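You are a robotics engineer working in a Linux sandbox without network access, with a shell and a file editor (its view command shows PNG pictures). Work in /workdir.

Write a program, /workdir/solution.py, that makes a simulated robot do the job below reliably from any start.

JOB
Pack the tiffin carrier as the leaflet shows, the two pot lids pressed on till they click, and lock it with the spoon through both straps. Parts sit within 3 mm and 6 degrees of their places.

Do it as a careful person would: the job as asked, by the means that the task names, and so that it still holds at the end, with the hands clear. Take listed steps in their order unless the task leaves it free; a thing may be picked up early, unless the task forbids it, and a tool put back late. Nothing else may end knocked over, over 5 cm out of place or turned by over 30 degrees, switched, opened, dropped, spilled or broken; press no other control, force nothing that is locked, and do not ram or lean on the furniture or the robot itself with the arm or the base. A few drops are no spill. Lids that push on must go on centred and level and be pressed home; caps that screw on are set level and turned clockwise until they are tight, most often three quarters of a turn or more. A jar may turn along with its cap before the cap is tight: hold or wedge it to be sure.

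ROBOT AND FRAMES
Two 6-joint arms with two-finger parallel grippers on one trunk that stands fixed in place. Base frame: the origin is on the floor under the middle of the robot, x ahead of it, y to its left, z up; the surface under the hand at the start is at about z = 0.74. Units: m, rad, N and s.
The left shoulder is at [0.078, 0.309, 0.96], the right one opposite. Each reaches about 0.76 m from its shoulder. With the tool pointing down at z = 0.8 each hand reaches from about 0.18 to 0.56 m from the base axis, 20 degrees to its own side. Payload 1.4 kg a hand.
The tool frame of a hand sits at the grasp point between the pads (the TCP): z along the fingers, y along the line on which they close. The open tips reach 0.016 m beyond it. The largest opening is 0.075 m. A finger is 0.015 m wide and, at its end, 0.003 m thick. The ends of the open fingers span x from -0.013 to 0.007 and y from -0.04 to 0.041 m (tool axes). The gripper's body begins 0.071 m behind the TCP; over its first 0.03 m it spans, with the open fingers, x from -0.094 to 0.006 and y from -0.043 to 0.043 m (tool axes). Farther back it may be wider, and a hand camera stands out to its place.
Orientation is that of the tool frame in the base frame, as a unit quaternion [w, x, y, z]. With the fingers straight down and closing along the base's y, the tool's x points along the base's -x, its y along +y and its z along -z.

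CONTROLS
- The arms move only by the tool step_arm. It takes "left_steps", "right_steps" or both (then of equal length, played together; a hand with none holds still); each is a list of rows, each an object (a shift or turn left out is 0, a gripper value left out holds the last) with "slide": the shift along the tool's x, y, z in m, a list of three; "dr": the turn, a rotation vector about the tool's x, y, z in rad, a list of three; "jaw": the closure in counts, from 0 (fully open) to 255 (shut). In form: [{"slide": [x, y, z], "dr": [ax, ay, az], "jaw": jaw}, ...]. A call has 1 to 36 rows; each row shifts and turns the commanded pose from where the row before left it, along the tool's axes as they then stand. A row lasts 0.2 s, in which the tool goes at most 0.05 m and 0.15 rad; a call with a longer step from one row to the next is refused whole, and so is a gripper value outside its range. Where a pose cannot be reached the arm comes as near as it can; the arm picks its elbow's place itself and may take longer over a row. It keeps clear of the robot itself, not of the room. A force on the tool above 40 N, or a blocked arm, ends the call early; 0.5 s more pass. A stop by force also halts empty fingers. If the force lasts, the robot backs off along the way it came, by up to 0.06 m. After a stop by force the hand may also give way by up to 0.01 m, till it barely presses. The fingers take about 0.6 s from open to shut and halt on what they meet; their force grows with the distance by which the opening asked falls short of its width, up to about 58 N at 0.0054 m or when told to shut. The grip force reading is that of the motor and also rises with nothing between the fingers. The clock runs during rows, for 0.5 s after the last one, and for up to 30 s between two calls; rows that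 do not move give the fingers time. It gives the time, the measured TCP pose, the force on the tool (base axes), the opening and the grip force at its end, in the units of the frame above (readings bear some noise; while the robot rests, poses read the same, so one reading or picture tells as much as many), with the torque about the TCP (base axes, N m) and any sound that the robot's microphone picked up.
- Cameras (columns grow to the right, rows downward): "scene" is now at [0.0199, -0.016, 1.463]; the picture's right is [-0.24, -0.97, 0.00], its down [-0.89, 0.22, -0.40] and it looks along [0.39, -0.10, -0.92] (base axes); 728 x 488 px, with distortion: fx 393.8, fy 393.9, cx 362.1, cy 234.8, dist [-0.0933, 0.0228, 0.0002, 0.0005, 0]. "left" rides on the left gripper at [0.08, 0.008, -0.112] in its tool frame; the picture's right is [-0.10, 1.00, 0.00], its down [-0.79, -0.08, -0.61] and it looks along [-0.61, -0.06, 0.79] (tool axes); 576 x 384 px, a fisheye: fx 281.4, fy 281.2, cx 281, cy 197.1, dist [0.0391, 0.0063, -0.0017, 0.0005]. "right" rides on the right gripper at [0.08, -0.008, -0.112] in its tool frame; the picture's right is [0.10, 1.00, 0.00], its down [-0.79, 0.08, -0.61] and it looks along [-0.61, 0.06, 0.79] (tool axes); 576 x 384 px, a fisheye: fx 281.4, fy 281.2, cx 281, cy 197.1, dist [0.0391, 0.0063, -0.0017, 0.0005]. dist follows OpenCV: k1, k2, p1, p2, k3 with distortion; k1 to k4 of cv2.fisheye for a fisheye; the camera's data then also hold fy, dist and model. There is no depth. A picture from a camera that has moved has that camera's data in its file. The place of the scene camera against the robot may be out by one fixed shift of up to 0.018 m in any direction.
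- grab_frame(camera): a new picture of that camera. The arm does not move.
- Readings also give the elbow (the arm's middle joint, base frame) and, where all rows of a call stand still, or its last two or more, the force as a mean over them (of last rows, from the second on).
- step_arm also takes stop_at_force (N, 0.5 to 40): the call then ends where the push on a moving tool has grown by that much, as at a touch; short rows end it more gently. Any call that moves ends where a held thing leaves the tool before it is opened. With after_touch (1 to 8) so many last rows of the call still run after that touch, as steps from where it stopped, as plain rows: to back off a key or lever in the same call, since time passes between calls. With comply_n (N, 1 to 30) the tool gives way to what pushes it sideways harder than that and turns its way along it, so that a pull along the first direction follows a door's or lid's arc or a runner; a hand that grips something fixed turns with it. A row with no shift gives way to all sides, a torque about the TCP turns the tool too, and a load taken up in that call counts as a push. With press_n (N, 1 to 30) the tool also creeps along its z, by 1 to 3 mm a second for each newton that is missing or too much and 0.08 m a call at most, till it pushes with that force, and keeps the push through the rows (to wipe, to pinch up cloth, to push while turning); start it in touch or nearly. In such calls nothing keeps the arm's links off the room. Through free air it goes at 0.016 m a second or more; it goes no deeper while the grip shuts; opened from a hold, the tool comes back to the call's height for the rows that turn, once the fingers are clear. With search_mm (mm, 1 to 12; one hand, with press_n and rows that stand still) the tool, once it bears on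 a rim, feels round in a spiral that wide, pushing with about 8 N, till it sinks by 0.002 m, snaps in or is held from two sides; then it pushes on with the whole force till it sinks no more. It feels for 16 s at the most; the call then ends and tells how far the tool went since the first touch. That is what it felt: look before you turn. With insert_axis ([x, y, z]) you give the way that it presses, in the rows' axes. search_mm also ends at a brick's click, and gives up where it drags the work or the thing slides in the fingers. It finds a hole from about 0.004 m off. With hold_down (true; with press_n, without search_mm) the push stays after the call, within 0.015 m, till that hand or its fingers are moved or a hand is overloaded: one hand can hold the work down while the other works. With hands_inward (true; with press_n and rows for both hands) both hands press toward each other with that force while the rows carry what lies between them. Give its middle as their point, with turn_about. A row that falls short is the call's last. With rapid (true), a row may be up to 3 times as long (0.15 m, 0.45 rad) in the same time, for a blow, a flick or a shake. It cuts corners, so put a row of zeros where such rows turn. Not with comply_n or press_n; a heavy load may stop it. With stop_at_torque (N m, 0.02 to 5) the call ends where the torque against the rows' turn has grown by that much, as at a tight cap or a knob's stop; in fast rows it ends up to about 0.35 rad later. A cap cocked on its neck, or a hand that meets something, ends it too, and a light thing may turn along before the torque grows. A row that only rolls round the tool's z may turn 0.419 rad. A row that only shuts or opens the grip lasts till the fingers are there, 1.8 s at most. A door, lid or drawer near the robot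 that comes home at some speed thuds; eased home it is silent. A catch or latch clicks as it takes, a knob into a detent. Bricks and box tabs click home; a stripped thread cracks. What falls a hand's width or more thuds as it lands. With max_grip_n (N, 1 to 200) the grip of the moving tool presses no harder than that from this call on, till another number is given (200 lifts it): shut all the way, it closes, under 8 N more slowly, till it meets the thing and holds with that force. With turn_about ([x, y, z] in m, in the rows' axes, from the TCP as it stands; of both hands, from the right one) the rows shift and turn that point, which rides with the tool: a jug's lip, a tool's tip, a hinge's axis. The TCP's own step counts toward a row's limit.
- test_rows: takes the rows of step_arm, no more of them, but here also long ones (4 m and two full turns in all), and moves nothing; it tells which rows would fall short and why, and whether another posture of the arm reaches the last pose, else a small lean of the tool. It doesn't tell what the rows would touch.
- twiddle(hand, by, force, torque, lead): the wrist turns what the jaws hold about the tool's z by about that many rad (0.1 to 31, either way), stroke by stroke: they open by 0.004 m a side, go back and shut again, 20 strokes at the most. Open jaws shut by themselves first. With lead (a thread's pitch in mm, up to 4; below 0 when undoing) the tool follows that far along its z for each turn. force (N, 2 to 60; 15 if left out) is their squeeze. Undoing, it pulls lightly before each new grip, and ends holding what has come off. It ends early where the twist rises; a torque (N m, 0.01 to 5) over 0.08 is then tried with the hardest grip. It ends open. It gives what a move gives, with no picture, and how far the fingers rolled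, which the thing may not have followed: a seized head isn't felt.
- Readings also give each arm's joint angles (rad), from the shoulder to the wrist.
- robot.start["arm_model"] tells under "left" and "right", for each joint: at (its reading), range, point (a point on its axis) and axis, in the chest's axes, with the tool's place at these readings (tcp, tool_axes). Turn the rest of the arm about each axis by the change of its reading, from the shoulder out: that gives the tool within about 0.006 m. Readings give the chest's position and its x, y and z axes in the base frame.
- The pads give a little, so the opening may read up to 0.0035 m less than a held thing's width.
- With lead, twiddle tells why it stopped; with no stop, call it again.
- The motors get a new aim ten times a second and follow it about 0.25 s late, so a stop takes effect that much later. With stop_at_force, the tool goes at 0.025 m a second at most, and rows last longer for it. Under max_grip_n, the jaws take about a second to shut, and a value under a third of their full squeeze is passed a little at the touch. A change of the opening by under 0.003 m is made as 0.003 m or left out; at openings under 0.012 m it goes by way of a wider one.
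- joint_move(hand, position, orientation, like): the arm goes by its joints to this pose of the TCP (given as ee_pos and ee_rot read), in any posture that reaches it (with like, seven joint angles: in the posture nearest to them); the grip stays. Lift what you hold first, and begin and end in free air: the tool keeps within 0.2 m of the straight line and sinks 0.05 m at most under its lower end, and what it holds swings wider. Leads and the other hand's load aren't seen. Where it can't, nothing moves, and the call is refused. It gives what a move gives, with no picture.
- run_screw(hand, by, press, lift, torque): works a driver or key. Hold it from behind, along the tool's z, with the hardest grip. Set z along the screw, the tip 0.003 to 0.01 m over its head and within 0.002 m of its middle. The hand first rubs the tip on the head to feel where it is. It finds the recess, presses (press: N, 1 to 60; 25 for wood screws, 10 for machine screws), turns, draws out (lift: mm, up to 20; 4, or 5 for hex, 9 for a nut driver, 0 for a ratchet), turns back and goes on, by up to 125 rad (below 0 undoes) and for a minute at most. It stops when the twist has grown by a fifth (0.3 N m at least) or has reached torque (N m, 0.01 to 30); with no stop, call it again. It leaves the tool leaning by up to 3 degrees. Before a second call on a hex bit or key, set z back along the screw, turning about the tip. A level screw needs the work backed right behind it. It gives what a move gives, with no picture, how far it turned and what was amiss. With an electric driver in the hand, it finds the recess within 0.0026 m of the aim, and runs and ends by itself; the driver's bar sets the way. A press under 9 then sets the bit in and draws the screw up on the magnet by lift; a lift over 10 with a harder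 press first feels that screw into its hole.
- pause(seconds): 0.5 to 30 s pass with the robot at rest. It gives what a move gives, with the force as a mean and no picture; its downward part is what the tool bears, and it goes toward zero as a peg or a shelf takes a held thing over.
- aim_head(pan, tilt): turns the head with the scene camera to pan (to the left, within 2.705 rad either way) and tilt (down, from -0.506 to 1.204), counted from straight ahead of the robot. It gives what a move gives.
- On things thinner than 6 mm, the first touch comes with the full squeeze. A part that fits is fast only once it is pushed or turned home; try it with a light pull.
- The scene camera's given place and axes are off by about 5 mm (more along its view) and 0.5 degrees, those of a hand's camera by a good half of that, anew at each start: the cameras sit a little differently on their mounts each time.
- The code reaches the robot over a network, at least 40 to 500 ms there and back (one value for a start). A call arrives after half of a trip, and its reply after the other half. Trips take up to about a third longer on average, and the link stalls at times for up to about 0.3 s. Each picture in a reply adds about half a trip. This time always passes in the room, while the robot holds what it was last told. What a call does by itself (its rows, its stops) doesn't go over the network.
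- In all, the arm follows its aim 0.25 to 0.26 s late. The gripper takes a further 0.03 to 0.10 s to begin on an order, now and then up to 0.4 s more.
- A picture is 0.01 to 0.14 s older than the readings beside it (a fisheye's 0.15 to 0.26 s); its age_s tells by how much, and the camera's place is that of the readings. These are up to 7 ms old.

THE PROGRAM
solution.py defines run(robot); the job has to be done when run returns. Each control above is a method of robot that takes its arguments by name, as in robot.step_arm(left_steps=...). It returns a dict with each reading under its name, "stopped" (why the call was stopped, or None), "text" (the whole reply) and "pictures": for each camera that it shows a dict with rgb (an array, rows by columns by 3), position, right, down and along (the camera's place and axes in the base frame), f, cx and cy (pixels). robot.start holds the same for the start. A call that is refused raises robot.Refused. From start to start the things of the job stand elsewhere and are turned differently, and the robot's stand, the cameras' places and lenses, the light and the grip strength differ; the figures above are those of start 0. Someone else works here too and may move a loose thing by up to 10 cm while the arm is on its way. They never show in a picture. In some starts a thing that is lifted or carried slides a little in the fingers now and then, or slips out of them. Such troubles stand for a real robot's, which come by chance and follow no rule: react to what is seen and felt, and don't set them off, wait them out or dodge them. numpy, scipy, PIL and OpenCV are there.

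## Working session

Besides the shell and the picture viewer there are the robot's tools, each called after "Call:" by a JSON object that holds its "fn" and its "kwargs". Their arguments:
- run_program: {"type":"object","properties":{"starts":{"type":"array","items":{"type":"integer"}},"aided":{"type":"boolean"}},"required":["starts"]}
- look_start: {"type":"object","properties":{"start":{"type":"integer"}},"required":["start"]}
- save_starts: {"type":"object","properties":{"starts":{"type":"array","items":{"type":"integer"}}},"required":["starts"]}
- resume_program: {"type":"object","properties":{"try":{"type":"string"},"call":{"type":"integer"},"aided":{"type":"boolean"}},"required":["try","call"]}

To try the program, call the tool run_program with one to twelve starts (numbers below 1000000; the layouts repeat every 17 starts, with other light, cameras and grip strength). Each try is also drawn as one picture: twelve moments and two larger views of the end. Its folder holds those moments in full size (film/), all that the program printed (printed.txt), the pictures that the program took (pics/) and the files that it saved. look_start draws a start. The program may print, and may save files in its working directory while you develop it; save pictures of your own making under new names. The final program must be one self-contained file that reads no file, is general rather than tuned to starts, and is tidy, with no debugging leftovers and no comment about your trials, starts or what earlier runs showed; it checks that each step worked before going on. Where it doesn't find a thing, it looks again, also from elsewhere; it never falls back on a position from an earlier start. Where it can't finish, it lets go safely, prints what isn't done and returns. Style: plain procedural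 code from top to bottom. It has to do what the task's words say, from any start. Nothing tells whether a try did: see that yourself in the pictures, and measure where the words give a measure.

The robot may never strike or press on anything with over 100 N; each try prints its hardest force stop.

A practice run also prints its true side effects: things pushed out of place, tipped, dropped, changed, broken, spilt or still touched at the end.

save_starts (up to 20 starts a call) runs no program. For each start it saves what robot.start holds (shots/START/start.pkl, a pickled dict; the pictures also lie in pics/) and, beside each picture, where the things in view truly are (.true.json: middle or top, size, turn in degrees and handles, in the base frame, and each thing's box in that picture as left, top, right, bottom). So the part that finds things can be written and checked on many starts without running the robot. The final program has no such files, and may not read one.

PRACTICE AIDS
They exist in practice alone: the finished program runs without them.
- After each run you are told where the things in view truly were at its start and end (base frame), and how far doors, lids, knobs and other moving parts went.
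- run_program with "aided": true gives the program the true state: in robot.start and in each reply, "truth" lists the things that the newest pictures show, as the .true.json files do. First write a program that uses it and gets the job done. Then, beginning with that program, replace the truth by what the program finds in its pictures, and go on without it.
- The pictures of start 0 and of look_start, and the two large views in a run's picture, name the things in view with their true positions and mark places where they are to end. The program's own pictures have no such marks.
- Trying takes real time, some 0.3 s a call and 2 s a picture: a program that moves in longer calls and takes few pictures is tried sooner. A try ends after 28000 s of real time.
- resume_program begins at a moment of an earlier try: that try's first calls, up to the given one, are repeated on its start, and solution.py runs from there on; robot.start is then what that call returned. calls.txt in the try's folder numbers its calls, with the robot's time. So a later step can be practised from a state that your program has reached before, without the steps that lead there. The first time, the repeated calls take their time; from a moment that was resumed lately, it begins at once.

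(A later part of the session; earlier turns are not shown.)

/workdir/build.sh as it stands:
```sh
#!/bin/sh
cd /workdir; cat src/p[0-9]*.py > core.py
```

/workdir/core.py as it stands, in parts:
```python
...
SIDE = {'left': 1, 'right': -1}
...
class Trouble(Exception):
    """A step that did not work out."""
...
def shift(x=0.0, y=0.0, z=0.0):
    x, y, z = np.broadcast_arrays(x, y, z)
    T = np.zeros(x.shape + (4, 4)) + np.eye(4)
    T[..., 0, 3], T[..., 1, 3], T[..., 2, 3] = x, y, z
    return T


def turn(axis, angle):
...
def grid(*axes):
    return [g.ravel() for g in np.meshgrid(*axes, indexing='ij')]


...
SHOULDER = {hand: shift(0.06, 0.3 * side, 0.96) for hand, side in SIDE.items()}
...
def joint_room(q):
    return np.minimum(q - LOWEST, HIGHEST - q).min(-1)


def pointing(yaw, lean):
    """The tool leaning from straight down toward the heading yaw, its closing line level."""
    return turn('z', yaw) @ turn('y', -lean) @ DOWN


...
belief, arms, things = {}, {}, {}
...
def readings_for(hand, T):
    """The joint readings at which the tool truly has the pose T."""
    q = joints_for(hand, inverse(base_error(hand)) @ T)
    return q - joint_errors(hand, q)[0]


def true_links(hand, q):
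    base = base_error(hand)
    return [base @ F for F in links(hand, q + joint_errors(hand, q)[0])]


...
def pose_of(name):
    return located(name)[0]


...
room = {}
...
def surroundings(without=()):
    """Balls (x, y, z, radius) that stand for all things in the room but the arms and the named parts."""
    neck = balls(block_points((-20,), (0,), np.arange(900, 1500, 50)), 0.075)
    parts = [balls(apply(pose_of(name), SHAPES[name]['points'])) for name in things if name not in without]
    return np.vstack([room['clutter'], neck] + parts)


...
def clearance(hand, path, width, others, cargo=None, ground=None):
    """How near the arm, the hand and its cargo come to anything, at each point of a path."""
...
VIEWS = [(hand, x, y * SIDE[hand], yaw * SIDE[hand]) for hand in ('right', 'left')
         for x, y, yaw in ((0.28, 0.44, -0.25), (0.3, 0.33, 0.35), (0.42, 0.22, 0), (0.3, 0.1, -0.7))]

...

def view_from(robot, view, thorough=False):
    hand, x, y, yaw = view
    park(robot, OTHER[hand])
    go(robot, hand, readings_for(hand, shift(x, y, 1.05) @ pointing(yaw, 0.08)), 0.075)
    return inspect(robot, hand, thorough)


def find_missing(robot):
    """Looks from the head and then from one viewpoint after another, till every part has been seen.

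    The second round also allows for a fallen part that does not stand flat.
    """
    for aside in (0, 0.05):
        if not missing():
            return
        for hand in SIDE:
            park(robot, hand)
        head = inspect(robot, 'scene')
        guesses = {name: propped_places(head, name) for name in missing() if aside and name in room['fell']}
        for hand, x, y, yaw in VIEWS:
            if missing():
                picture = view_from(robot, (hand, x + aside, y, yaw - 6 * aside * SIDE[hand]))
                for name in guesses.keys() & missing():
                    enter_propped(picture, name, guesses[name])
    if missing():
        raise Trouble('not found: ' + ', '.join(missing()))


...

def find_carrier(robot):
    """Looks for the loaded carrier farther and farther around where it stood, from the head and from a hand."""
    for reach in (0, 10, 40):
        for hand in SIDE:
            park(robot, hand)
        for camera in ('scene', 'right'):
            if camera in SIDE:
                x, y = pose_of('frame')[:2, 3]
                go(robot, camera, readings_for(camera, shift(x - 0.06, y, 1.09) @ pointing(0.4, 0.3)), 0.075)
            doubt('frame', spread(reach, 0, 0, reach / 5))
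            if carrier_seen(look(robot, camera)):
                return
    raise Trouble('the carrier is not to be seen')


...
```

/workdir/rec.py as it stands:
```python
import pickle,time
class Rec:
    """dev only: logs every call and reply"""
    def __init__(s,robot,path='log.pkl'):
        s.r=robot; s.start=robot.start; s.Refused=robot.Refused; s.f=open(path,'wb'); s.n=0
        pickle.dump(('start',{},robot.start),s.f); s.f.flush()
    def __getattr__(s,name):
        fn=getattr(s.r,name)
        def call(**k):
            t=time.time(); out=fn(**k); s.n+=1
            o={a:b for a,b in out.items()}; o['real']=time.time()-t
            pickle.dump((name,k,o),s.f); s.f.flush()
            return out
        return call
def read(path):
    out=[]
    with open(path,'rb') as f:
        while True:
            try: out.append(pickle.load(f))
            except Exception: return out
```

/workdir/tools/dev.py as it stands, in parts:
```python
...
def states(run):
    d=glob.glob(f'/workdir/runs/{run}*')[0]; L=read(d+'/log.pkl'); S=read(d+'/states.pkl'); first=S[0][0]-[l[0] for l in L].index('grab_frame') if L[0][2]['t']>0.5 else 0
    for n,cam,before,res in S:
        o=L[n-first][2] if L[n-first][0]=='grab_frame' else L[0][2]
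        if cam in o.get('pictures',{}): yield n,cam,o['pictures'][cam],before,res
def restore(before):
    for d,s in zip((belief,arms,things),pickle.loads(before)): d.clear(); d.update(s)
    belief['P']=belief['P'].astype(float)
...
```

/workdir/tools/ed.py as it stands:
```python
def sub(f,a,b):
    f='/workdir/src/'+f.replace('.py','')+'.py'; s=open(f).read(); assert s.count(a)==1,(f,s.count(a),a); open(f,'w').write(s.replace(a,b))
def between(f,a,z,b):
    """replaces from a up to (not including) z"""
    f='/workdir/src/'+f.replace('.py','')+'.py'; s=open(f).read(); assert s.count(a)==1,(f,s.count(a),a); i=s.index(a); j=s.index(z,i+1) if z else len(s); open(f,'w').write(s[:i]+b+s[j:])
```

```bash
cd /workdir/tools; cat > s54.py <<'E'
from dev import *
for n,cam,raw,b,res in states('033_start135'):
    if cam=='scene': continue
    restore(b); T=pose_of(cam); print(n,cam,(T[:3,3]*1e3).round(),(T[:3,2]*100).round(),arms[cam]['q'].round(2))
E
python s54.py; grep -n "^def drive" -B32 -A42 ../core.py; grep -n "^def vantage" -A22 ../core.py
```

```text
8 right [ 282. -441. 1050.] [  10.    2. -100.] [-0.49  0.05  1.47  1.53  1.51 -0.74]
10 right [ 316. -329. 1047.] [ 13.  -4. -99.] [-0.12  0.1   1.45  1.53  1.59  0.23]
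12 right [ 491. -206. 1036.] [ 33.   5. -94.] [0.19 0.71 0.63 1.52 1.57 0.19]
14 right [ 325.  -80. 1046.] [ 16.  13. -98.] [ 0.65  0.36  1.12  1.52  1.54 -0.04]
17 left [ 284.  442. 1049.] [  10.   -1. -100.] [-0.49  0.05  1.46  1.53  1.52 -0.74]
19 left [ 301.  330. 1051.] [   7.    3. -100.] [-0.15 -0.    1.53  1.49  1.54  0.17]
21 left [ 455.  213. 1048.] [ 22.  -3. -97.] [0.21 0.55 0.82 1.5  1.55 0.19]
23 left [ 300.  101. 1050.] [   6.   -5. -100.] [ 0.7   0.27  1.22  1.52  1.53 -0.03]
27 right [ 298. -446. 1047.] [ 14.  -1. -99.] [-0.46  0.12  1.42  1.53  1.52 -0.7 ]
29 right [ 315. -330. 1048.] [ 14.  -4. -99.] [-0.14  0.08  1.46  1.53  1.59  0.21]
31 right [ 493. -203. 1026.] [ 31.   5. -95.] [0.19 0.75 0.59 1.54 1.57 0.19]
33 right [ 322.  -78. 1049.] [ 16.  13. -98.] [ 0.66  0.35  1.12  1.52  1.54 -0.04]
36 left [ 279.  438. 1049.] [   8.   -2. -100.] [-0.49  0.04  1.5   1.5   1.47 -0.77]
38 left [ 300.  330. 1050.] [   7.    3. -100.] [-0.15 -0.    1.54  1.49  1.54  0.17]
40 left [ 461.  213. 1049.] [ 24.  -4. -97.] [0.2  0.57 0.79 1.49 1.53 0.17]
42 left [ 300.   98. 1049.] [   6.   -5. -100.] [ 0.7   0.28  1.21  1.52  1.52 -0.03]
46 right [ 358. -450. 1050.] [ 19.  -1. -98.] [-0.38  0.28  1.21  1.53  1.51 -0.92]
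48 right [ 375. -330. 1050.] [ 18.  -1. -98.] [-0.1   0.29  1.21  1.53  1.56 -0.04]
50 right [ 500. -209.  955.] [ 16.   5. -99.] [ 0.19  0.9   0.62  1.52  1.55 -0.1 ]
52 right [ 397.  -65. 1051.] [ 24.  20. -95.] [ 0.6   0.57  0.8   1.53  1.52 -0.39]
56 left [ 334.  440. 1049.] [   8.   -4. -100.] [-0.39  0.2   1.32  1.52  1.46 -0.98]
58 left [ 347.  329. 1049.] [   6.    0. -100.] [-0.1   0.19  1.33  1.51  1.52 -0.09]
60 left [517. 215. 955.] [ 14.  -4. -99.] [ 0.19  0.91  0.59  1.45  1.51 -0.14]
62 left [ 369.   89. 1047.] [ 11. -12. -99.] [ 0.63  0.46  0.97  1.51  1.49 -0.4 ]
1314-    arms[hand]['aim'] = aims[-1]
1315-    return rows + [{}, {}]
1316-
1317-
1318-def send(robot, hand, rows, **options):
1319-    """Plays rows and notes any click; a stop by force ends the step."""
1320-    for first in range(0, len(rows), 36):
1321-        try:
1322-            reply = robot.step_arm(**{hand + '_steps': rows[first:first + 36]}, **options)
1323-        except robot.Refused as refusal:
1324-            take_aims(robot)
1325-            raise Trouble(f'a move of the {hand} hand was refused: {refusal}') from refusal
1326-        read_arms(reply)
1327-        arms[hand]['clicked'] |= any(word in reply.get('heard', '') for word in ('snap', 'click'))
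1328-        if reply['stopped'] or 'out of reach' in reply['text']:
1329-            take_aims(robot)
1330-            raise Trouble(f'the {hand} hand was stopped: {reply["stopped"] or "out of reach"}')
1331-    return reply
1332-
1333-
1334-def learn_bias(hand, wanted, moved):
1335-    """Joints that fell short of where they were sent, or went beyond it, will do much the same next time."""
1336-    arm = arms[hand]
1337-    short = wanted - arm['q']
1338-    unhindered = np.abs(short).max() < 0.018
1339-    arm['bias'] = np.clip(0.92 * arm['bias'] + 0.55 * unhindered * moved * np.clip(short, -0.008, 0.008), -0.012, 0.012)
1340-
1341-
1342-def jaw_for(gap):
1343-    return int(np.clip(round(255 - gap / 0.075 * 247), 0, 255)) if gap < 0.075 else 0
1344-
1345-
1346:def drive(robot, hand, path, speed=0.2, load=None, gap=None):
1347-    """Follows a path, while the load borne and the fingers' opening go over to new values."""
1348-    arm, free = arms[hand], load is None
1349-    goals = paced(np.vstack([arm['q'], path]), speed)
1350-    load = arm['load'] if free else np.array(load, float)
1351-    if len(goals) < 4 and np.linalg.norm(load - arm['load']) > 1:
1352-        goals = np.vstack([goals, goals[[-1, -1, -1]]])
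1353-    loads = arm['load'] + np.linspace(0, 1, len(goals) + 1)[1:, None] * (load - arm['load'])
1354-    ways, last = [np.zeros(6)], arm['q']
1355-    for q in goals:
1356-        moving = np.abs(q - last) > 0.0012
1357-        ways.append(np.where(moving, np.sign(q - last), ways[-1]))
1358-        last = np.where(moving, q, last)
1359-    rows = rows_to(hand, aims_for(hand, goals, np.array(ways[1:]), loads))
1360-    if gap is not None and gap != arm['gap']:
1361-        rows[0] = dict(rows[0], jaw=jaw_for(gap))
1362-        arm['gap'] = gap
1363-    arm['load'] = load
1364-    send(robot, hand, rows)
1365-    learn_bias(hand, goals[-1], free * 0.6 * np.abs(ways[-1]))
1366-
1367-
1368-def nudge(robot, hand, step, free=True):
1369-    """A small step of some joints; the others get their aims set so that they stay where they are."""
1370-    arm = arms[hand]
1371-    wanted = arm['q'] + step
1372-    goals = np.linspace(arm['q'], wanted, int(travel(arm['q'], wanted) / 0.012) + 2)[1:]
1373-    send(robot, hand, rows_to(hand, aims_for(hand, goals, np.sign(step), arm['load'])))
1374-    learn_bias(hand, wanted, free * np.abs(np.sign(step)))
1375-
1376-
1377-def best_step(hand, nose, goal, tolerance):
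1378-    """The joint step that best brings a pose on the hand to a goal; every joint moved adds its jitter."""
1379-    frames = true_links(hand, arms[hand]['q'])
1380-    miss = to_six(inverse(goal) @ frames[6] @ nose) / tolerance
1381-    J = adjoint(inverse(goal)) @ joint_twists(hand, frames).T / tolerance[:, None] * SUBSETS[:, None]
1382-    steps = np.linalg.solve(np.swapaxes(J, 1, 2) @ J + 100 * np.eye(6), (-miss @ J)[..., None])
1383-    costs = ((miss + (J @ steps)[..., 0]) ** 2).sum(1) + 0.5 * ((J * JITTER) ** 2).sum((1, 2))
1384-    return steps[np.argmin(costs), :, 0] * (np.abs(miss).max() > 1)
1385-
1386-
1387-def settle(robot, hand, nose, goal, tolerance, tries=4):
1388-    """Nudges until the readings put a pose on the hand at its goal; tells whether it was there already."""
1213:def vantage(hand, target, along, others):
1214-    """A posture from which a hand's camera looks at a point from a little above, and from the side of a heading."""
1215-    yaw, distance = grid(np.arange(0, 360, 4) * DEG, np.arange(0.22, 0.42, 0.02))
1216-    eyes = shift(*target) @ pointing(yaw, 63 * DEG) @ shift(z=-distance)
1217-    postures = readings_for(hand, shift(*eyes[:, :3, 3].T) @ pointing(yaw, 46 * DEG) @ shift(*-MOUNT[hand][:3, 3]))
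1218-    costs = strain(postures) + ((np.abs(wrap(yaw - along)) - 70 * DEG) / 0.5) ** 2 + (distance - 0.22) / 0.06
1219-    free = (joint_room(postures) > 0.06) & (clearance(hand, postures, 0.075, others, ground=room['ground']) > 0.025)
1220-    if not free.any():
1221-        raise Trouble(f'the {hand} hand has no place to watch from')
1222-    return postures[np.argmin(np.where(free, costs, np.inf))]
1223-
1224-
1225-def free_spots(name, near, count, reserved=()):
1226-    """Places on the table with room for a part, the nearest to a point first."""
1227-    spots = np.column_stack(grid(np.arange(0.2, 0.6, 0.01), np.arange(-0.6, 0.4, 0.01)))
1228-    others = np.vstack([surroundings((name,)), *reserved])
1229-    gap = (cdist(spots, others[:, :2]) - others[:, 3]).min(1)
1230-    gap = np.minimum(gap, spots[:, 0] - STAND_FRONT) - SHAPES[name]['radius'] * MM
1231-    costs = np.where(gap > 0.01, np.linalg.norm(spots - near, axis=1) + 2 * np.maximum(0, 0.03 - gap), np.inf)
1232-    chosen = []
1233-    while len(chosen) < count and costs.min() < np.inf:
1234-        chosen.append(spots[np.argmin(costs)])
1235-        costs[np.linalg.norm(spots - chosen[-1], axis=1) < 0.04] = np.inf
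```

```bash
cd /workdir; export OMP_NUM_THREADS=1; grep -n "^def vantage\|^def view_from\|^def find_carrier" src/*; grep -n "^def shift" -A8 core.py; cat > tools/e51.py <<'E'
from ed import *
import glob,os
def where(s): return [os.path.basename(f) for f in glob.glob('/workdir/src/p*.py') if s in open(f).read()][0]
sub(where('def vantage'),'def vantage(','''def overhead(hand, place, yaw, lean):
    """A posture that has the tool at a place; where the joints ask for it, the tool leans more or stays back."""
    back, more = grid(np.arange(0, 0.3, 0.02), np.arange(0, 0.33, 0.04))
    postures = readings_for(hand, shift(*place) @ turn('z', yaw) @ shift(-back) @ pointing(0, lean + more))
    free = joint_room(postures) > 0.01
    if not free.any():
        raise Trouble(f'the {hand} hand has no place to look from')
    return postures[np.argmin(np.where(free, back + 0.05 * more, np.inf))]


def vantage(''')
sub(where('def view_from'),"readings_for(hand, shift(x, y, 1.05) @ pointing(yaw, 0.08))","overhead(hand, (x, y, 1.05), yaw, 0.08)")
sub(where('def find_carrier'),"readings_for(camera, shift(x - 0.06, y, 1.09) @ pointing(0.4, 0.3))","overhead(camera, (x - 0.06, y, 1.09), 0.4, 0.3)")
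sub(where('def view_from'),"for x, y, yaw in ((0.28, 0.44, -0.25), (0.3, 0.33, 0.35), (0.42, 0.22, 0), (0.3, 0.1, -0.7))]","for x, y, yaw in ((0.28, 0.44, -0.25), (0.3, 0.33, 0.35), (0.46, 0.21, 0), (0.31, 0.09, -0.7))]")
sub(where('def view_from'),"(hand, x + aside, y, yaw - 6 * aside * SIDE[hand])","(hand, x - back, y, yaw - 6 * back * SIDE[hand])")
sub(where('def view_from'),"for aside in (0, 0.05):","for back in (0, 0.05):")
sub(where('def view_from'),"if aside and name in room['fell']","if back and name in room['fell']")
E
cd tools; python e51.py; cd ..; ./build.sh; cd tools; cat > s53.py <<'E'
from dev import *
S={n:b for n,cam,raw,b,res in states('033_start135')}
for k in (8,50):
  restore(S[k])
  for back in (0,0.05):
    print(back)
    for hand,x,y,yaw in VIEWS:
        q=overhead(hand,(x-back,y,1.05),yaw-6*back*SIDE[hand],0.08); T=true_links(hand,q)[6]
        print('  ',hand,x,y,q.round(2),round(joint_room(q),2),(T[:3,3]*1e3).round(),(T[:3,2]*100).round(), (clearance(hand,q[None],0.075,surroundings(),None,0.98)*1e3).round())
print('carrier')
for x in (0.3,0.38,0.46,0.55):
  for y in (-0.35,-0.2,-0.05,0.1,0.2):
    try: q=overhead('right',(x-0.06,y,1.09),0.4,0.3); T=true_links('right',q)[6]; print(x,y,(T[:3,3]*1e3).round(),round(T[2,2],2),(clearance('right',q[None],0.075,surroundings(),None,0.78)*1e3).round(),end=' | ')
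    except Trouble: print(x,y,'none',end=' | ')
  print()
E
python s53.py
```

```text
src/p4_plan.py:249:def vantage(hand, target, along, others):
src/p6_find.py:234:def view_from(robot, view, thorough=False):
src/p6_find.py:274:def find_carrier(robot):
36:def shift(x=0.0, y=0.0, z=0.0):
37-    x, y, z = np.broadcast_arrays(x, y, z)
38-    T = np.zeros(x.shape + (4, 4)) + np.eye(4)
39-    T[..., 0, 3], T[..., 1, 3], T[..., 2, 3] = x, y, z
40-    return T
41-
42-
43-def turn(axis, angle):
44-    i, j = {'x': (1, 2), 'y': (2, 0), 'z': (0, 1)}[axis]
0
   right 0.28 -0.44 [-0.5   0.03  1.49  1.52  1.49 -0.75] 0.01 [ 280. -440. 1050.] [ 12.   3. -99.] [53.]
   right 0.3 -0.33 [-0.14 -0.03  1.54  1.49  1.6   0.2 ] 0.04 [ 300. -330. 1050.] [ 11.  -4. -99.] [53.]
   right 0.46 -0.21 [0.22 0.54 0.8  1.5  1.63 0.21] 0.04 [ 460. -210. 1050.] [ 28.  -0. -96.] [53.]
   right 0.31 -0.09 [ 0.7   0.27  1.2   1.49  1.57 -0.  ] 0.04 [ 310.  -90. 1050.] [ 12.  10. -99.] [53.]
   left 0.28 0.44 [-0.5   0.03  1.49  1.52  1.49 -0.75] 0.01 [ 280.  440. 1050.] [ 12.  -3. -99.] [53.]
   left 0.3 0.33 [-0.14 -0.03  1.54  1.49  1.6   0.2 ] 0.04 [ 300.  330. 1050.] [ 11.   4. -99.] [53.]
   left 0.46 0.21 [0.22 0.54 0.8  1.5  1.63 0.21] 0.04 [ 460.  210. 1050.] [ 28.   0. -96.] [53.]
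   left 0.31 0.09 [ 0.7   0.27  1.2   1.49  1.57 -0.  ] 0.04 [ 310.   90. 1050.] [ 12. -10. -99.] [53.]
0.05Traceback (most recent call last):
  File "/workdir/tools/s53.py", line 8, in <module>
    q=overhead(hand,(x-back,y,1.05),yaw-6*back*SIDE[hand],0.08); T=true_links(hand,q)[6]
  File "/workdir/core.py", line 1219, in overhead
    raise Trouble(f'the {hand} hand has no place to look from')
core.Trouble: the right hand has no place to look from
```

```bash
cd /workdir; export OMP_NUM_THREADS=1; cat > tools/e52.py <<'E'
from ed import *
sub('p4_plan',"""    postures = readings_for(hand, shift(*place) @ turn('z', yaw) @ shift(-back) @ pointing(0, lean + more))
""","""    swing = np.arctan2(place[1] - SHOULDER[hand][1, 3], place[0] - SHOULDER[hand][0, 3])
    tools = shift(*place) @ turn('z', swing) @ shift(-back) @ turn('y', -more) @ pointing(yaw - swing, lean)
    postures = readings_for(hand, tools)
""")
E
cd tools; python e52.py; cd ..; ./build.sh; cd tools; python s53.py | tail -24
```

```text
   left 0.31 0.09 [ 0.83  0.16  1.34  1.51  1.56 -0.17] 0.03 [ 260.   90. 1050.] [  7. -10. -99.] [53.]
0
   right 0.28 -0.44 [-0.45  0.01  1.53  1.49  1.54 -0.7 ] 0.04 [ 280. -440. 1050.] [ 18.  -4. -98.] [50.]
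   right 0.3 -0.33 [-0.15  0.01  1.53  1.52  1.58  0.21] 0.02 [ 300. -330. 1050.] [ 15.  -4. -99.] [52.]
   right 0.46 -0.21 [0.18 0.53 0.88 1.45 1.57 0.19] 0.09 [ 460. -210. 1050.] [ 35.   6. -94.] [50.]
   right 0.31 -0.09 [ 0.65  0.29  1.2   1.52  1.54 -0.04] 0.02 [ 310.  -90. 1050.] [ 15.  13. -98.] [53.]
   left 0.28 0.44 [-0.49  0.05  1.49  1.51  1.47 -0.77] 0.03 [ 280.  440. 1050.] [   8.   -2. -100.] [53.]
   left 0.3 0.33 [-0.15 -0.    1.54  1.48  1.54  0.17] 0.05 [ 300.  330. 1050.] [   8.    3. -100.] [53.]
   left 0.46 0.21 [0.21 0.58 0.77 1.51 1.53 0.17] 0.02 [ 460.  210. 1050.] [ 23.  -3. -97.] [51.]
   left 0.31 0.09 [ 0.7   0.3   1.17  1.5   1.52 -0.03] 0.04 [ 310.   90. 1050.] [  9.  -8. -99.] [53.]
0.05
   right 0.28 -0.44 [-0.5  -0.21  1.73  1.49  1.54 -1.05] 0.05 [ 230. -440. 1050.] [ 19.  -6. -98.] [47.]
   right 0.3 -0.33 [-0.14 -0.2   1.72  1.5   1.57 -0.08] 0.04 [ 250. -330. 1050.] [ 20.  -2. -98.] [52.]
   right 0.46 -0.21 [ 0.23  0.38  1.09  1.47  1.55 -0.06] 0.07 [ 410. -210. 1050.] [ 27.   7. -96.] [52.]
   right 0.31 -0.09 [ 0.77  0.13  1.4   1.49  1.52 -0.22] 0.05 [ 260.  -90. 1050.] [ 13.  15. -98.] [52.]
   left 0.28 0.44 [-0.56 -0.17  1.69  1.51  1.46 -1.15] 0.03 [ 230.  440. 1050.] [ 10.  -2. -99.] [52.]
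   left 0.3 0.33 [-0.14 -0.18  1.7   1.5   1.52 -0.13] 0.03 [ 250.  330. 1050.] [   8.    0. -100.] [46.]
   left 0.46 0.21 [ 0.26  0.42  1.02  1.5   1.52 -0.08] 0.03 [ 410.  210. 1050.] [ 15.  -4. -99.] [53.]
   left 0.31 0.09 [ 0.83  0.19  1.32  1.5   1.5  -0.2 ] 0.03 [ 260.   90. 1050.] [   4.   -7. -100.] [53.]
carrier
0.3 -0.35 [ 240. -350. 1090.] -0.91 [60.] | 0.3 -0.2 [ 240. -200. 1090.] -0.93 [60.] | 0.3 -0.05 [ 240.  -50. 1090.] -0.93 [60.] | 0.3 0.1 [ 240.  100. 1090.] -0.88 [56.] | 0.3 0.2 [ 220.  144. 1090.] -0.84 [50.] | 
0.38 -0.35 [ 320. -350. 1090.] -0.93 [60.] | 0.38 -0.2 [ 320. -200. 1090.] -0.94 [60.] | 0.38 -0.05 [ 320.  -50. 1090.] -0.93 [60.] | 0.38 0.1 [ 309.   83. 1090.] -0.85 [60.] | 0.38 0.2 [ 274.  111. 1090.] -0.83 [60.] | 
0.46 -0.35 [ 400. -350. 1090.] -0.92 [60.] | 0.46 -0.2 [ 400. -200. 1090.] -0.93 [60.] | 0.46 -0.05 [ 400.  -50. 1090.] -0.88 [60.] | 0.46 0.1 [ 361.   54. 1090.] -0.82 [60.] | 0.46 0.2 [ 321.   84. 1090.] -0.83 [60.] | 
0.55 -0.35 [ 490. -350. 1090.] -0.87 [60.] | 0.55 -0.2 [ 490. -200. 1090.] -0.86 [60.] | 0.55 -0.05 [ 455.  -70. 1090.] -0.84 [60.] | 0.55 0.1 [ 402.   18. 1090.] -0.82 [60.] | 0.55 0.2 [ 360.   48. 1090.] -0.84 [60.] | 
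```

Call:
{"fn": "resume_program", "kwargs": {"try": "032_start135", "call": 97}}

```text
start 135: the program ran to its end; ended at 499 s after 111 calls; force stops 0; side effects: none; picture: runs/034_start135/film.png
truly, at the start (base frame, m): tiffin frame middle [0.466, -0.149, 0.854], turned -91.0 degrees; rice tier middle [0.515, 0.012, 0.765], turned -88.0 degrees; inner lid middle [0.334, -0.307, 0.747], turned -106.0 degrees; curry tier middle [0.549, 0.163, 0.765], turned 90.0 degrees; inner lid middle [0.412, -0.454, 0.747], turned -88.0 degrees; chapati tier middle [0.308, 0.023, 0.765], turned 155.0 degrees; inner lid middle [0.53, -0.289, 0.747], turned -97.0 degrees; empty tier middle [0.317, 0.216, 0.765], turned -95.0 degrees; green chutney pot middle [0.658, 0.303, 0.753], turned -91.0 degrees; red pickle pot middle [0.597, 0.316, 0.753], turned 176.0 degrees; top lid middle [0.397, -0.667, 0.75], turned 119.0 degrees; carrying handle middle [0.335, -0.146, 0.764], turned -100.0 degrees; locking spoon middle [0.569, -0.463, 0.756], turned -98.0 degrees; green pot lid middle [0.262, -0.111, 0.745], turned -69.0 degrees; red pot lid middle [0.594, -0.153, 0.745], turned -177.0 degrees; spoon rest middle [0.569, -0.459, 0.748], turned -98.0 degrees
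truly, at the end (base frame, m): tiffin frame middle [0.422, -0.194, 0.854], turned -148.0 degrees; rice tier middle [0.423, -0.194, 0.77], turned -147.0 degrees; inner lid middle [0.334, -0.307, 0.747], turned -106.0 degrees; curry tier middle [0.549, 0.163, 0.765], turned 90.0 degrees; inner lid middle [0.412, -0.454, 0.747], turned -88.0 degrees; chapati tier middle [0.312, 0.026, 0.765], turned 154.0 degrees; inner lid middle [0.53, -0.289, 0.747], turned -97.0 degrees; empty tier middle [0.317, 0.216, 0.765], turned -95.0 degrees; green chutney pot middle [0.658, 0.303, 0.753], turned -91.0 degrees; red pickle pot middle [0.597, 0.316, 0.753], turned 176.0 degrees; top lid middle [0.397, -0.667, 0.75], turned 119.0 degrees; carrying handle middle [0.335, -0.146, 0.764], turned -100.0 degrees; locking spoon middle [0.569, -0.463, 0.756], turned -98.0 degrees; green pot lid middle [0.278, -0.197, 0.745], turned -50.0 degrees; red pot lid middle [0.594, -0.153, 0.745], turned -177.0 degrees; tiffin leaflet middle [0.757, -0.174, 0.873], turned -87.0 degrees
PROPPED rice tier 8 s
ENTER (array([237., -24., 772.]), array([-47., -36.,  81.]), np.float64(100.2062695711108))
===== rice tier right 1.3 lean 24 [15.1 53.2 50.2] frame [ 419.4 -190.8]
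  left[111] rice tier @frame 1,4: [-1.3 0.9 0.2 -0.3 0.3 0.2] +-[0.2 0.2 0.3 0.1 0.2]
                                      ^^^^^^^^^^^^^^^^^^^^^^^
KeyboardInterrupt
```

```bash
cd /workdir; cp solution.py tools/sol_propped.py; cp core.py solution.py; cp core.py tools/final_v2.py; python -m pyflakes solution.py 2>&1 | head; python -c "
import ast,re
s=open('solution.py').read(); t=ast.parse(s)
names=[n.name for n in t.body if isinstance(n,ast.FunctionDef)]+[x.id for n in t.body if isinstance(n,ast.Assign) for y in n.targets for x in ast.walk(y) if isinstance(x,ast.Name)]
print([n for n in names if len(re.findall(r'\b'+n+r'\b',s))<2]); print(max(map(len,s.split('\n'))), 'open(' in s.replace('_open(',''), len(s.split('\n')))
"; head -30 solution.py
```

```text
python3.13: No module named pyflakes
['run']
120 False 2307
"""Pack a tiffin carrier with two soft arms.

The leaflet's order: frame, rice tier, inner lid, curry tier, inner lid, chapati tier, inner lid,
empty tier, two pots, their lids, top lid, handle, spoon.

One Kalman filter holds the pose of every part and the errors of the arms and cameras; each picture
updates it by fitting the parts' outlines. Grasps and paths are searched against a model of the
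hands. Poses are 4x4 matrices in metres; the shapes of parts and hands are given in millimetres.
"""
import contextlib
import itertools

import cv2
import numpy as np
from scipy.ndimage import binary_erosion
from scipy.sparse.csgraph import dijkstra
from scipy.spatial import ConvexHull
from scipy.spatial.distance import cdist
from scipy.spatial.transform import Rotation

MM = 0.001
DEG = np.pi / 180
TABLE, STAND_TOP, STAND_FRONT = 0.74, 0.86, 0.16
HANDS = ('left', 'right')
SIDE = {'left': 1, 'right': -1}
OTHER = {'left': 'right', 'right': 'left'}
rng = np.random.default_rng(0)


class Trouble(Exception):
```

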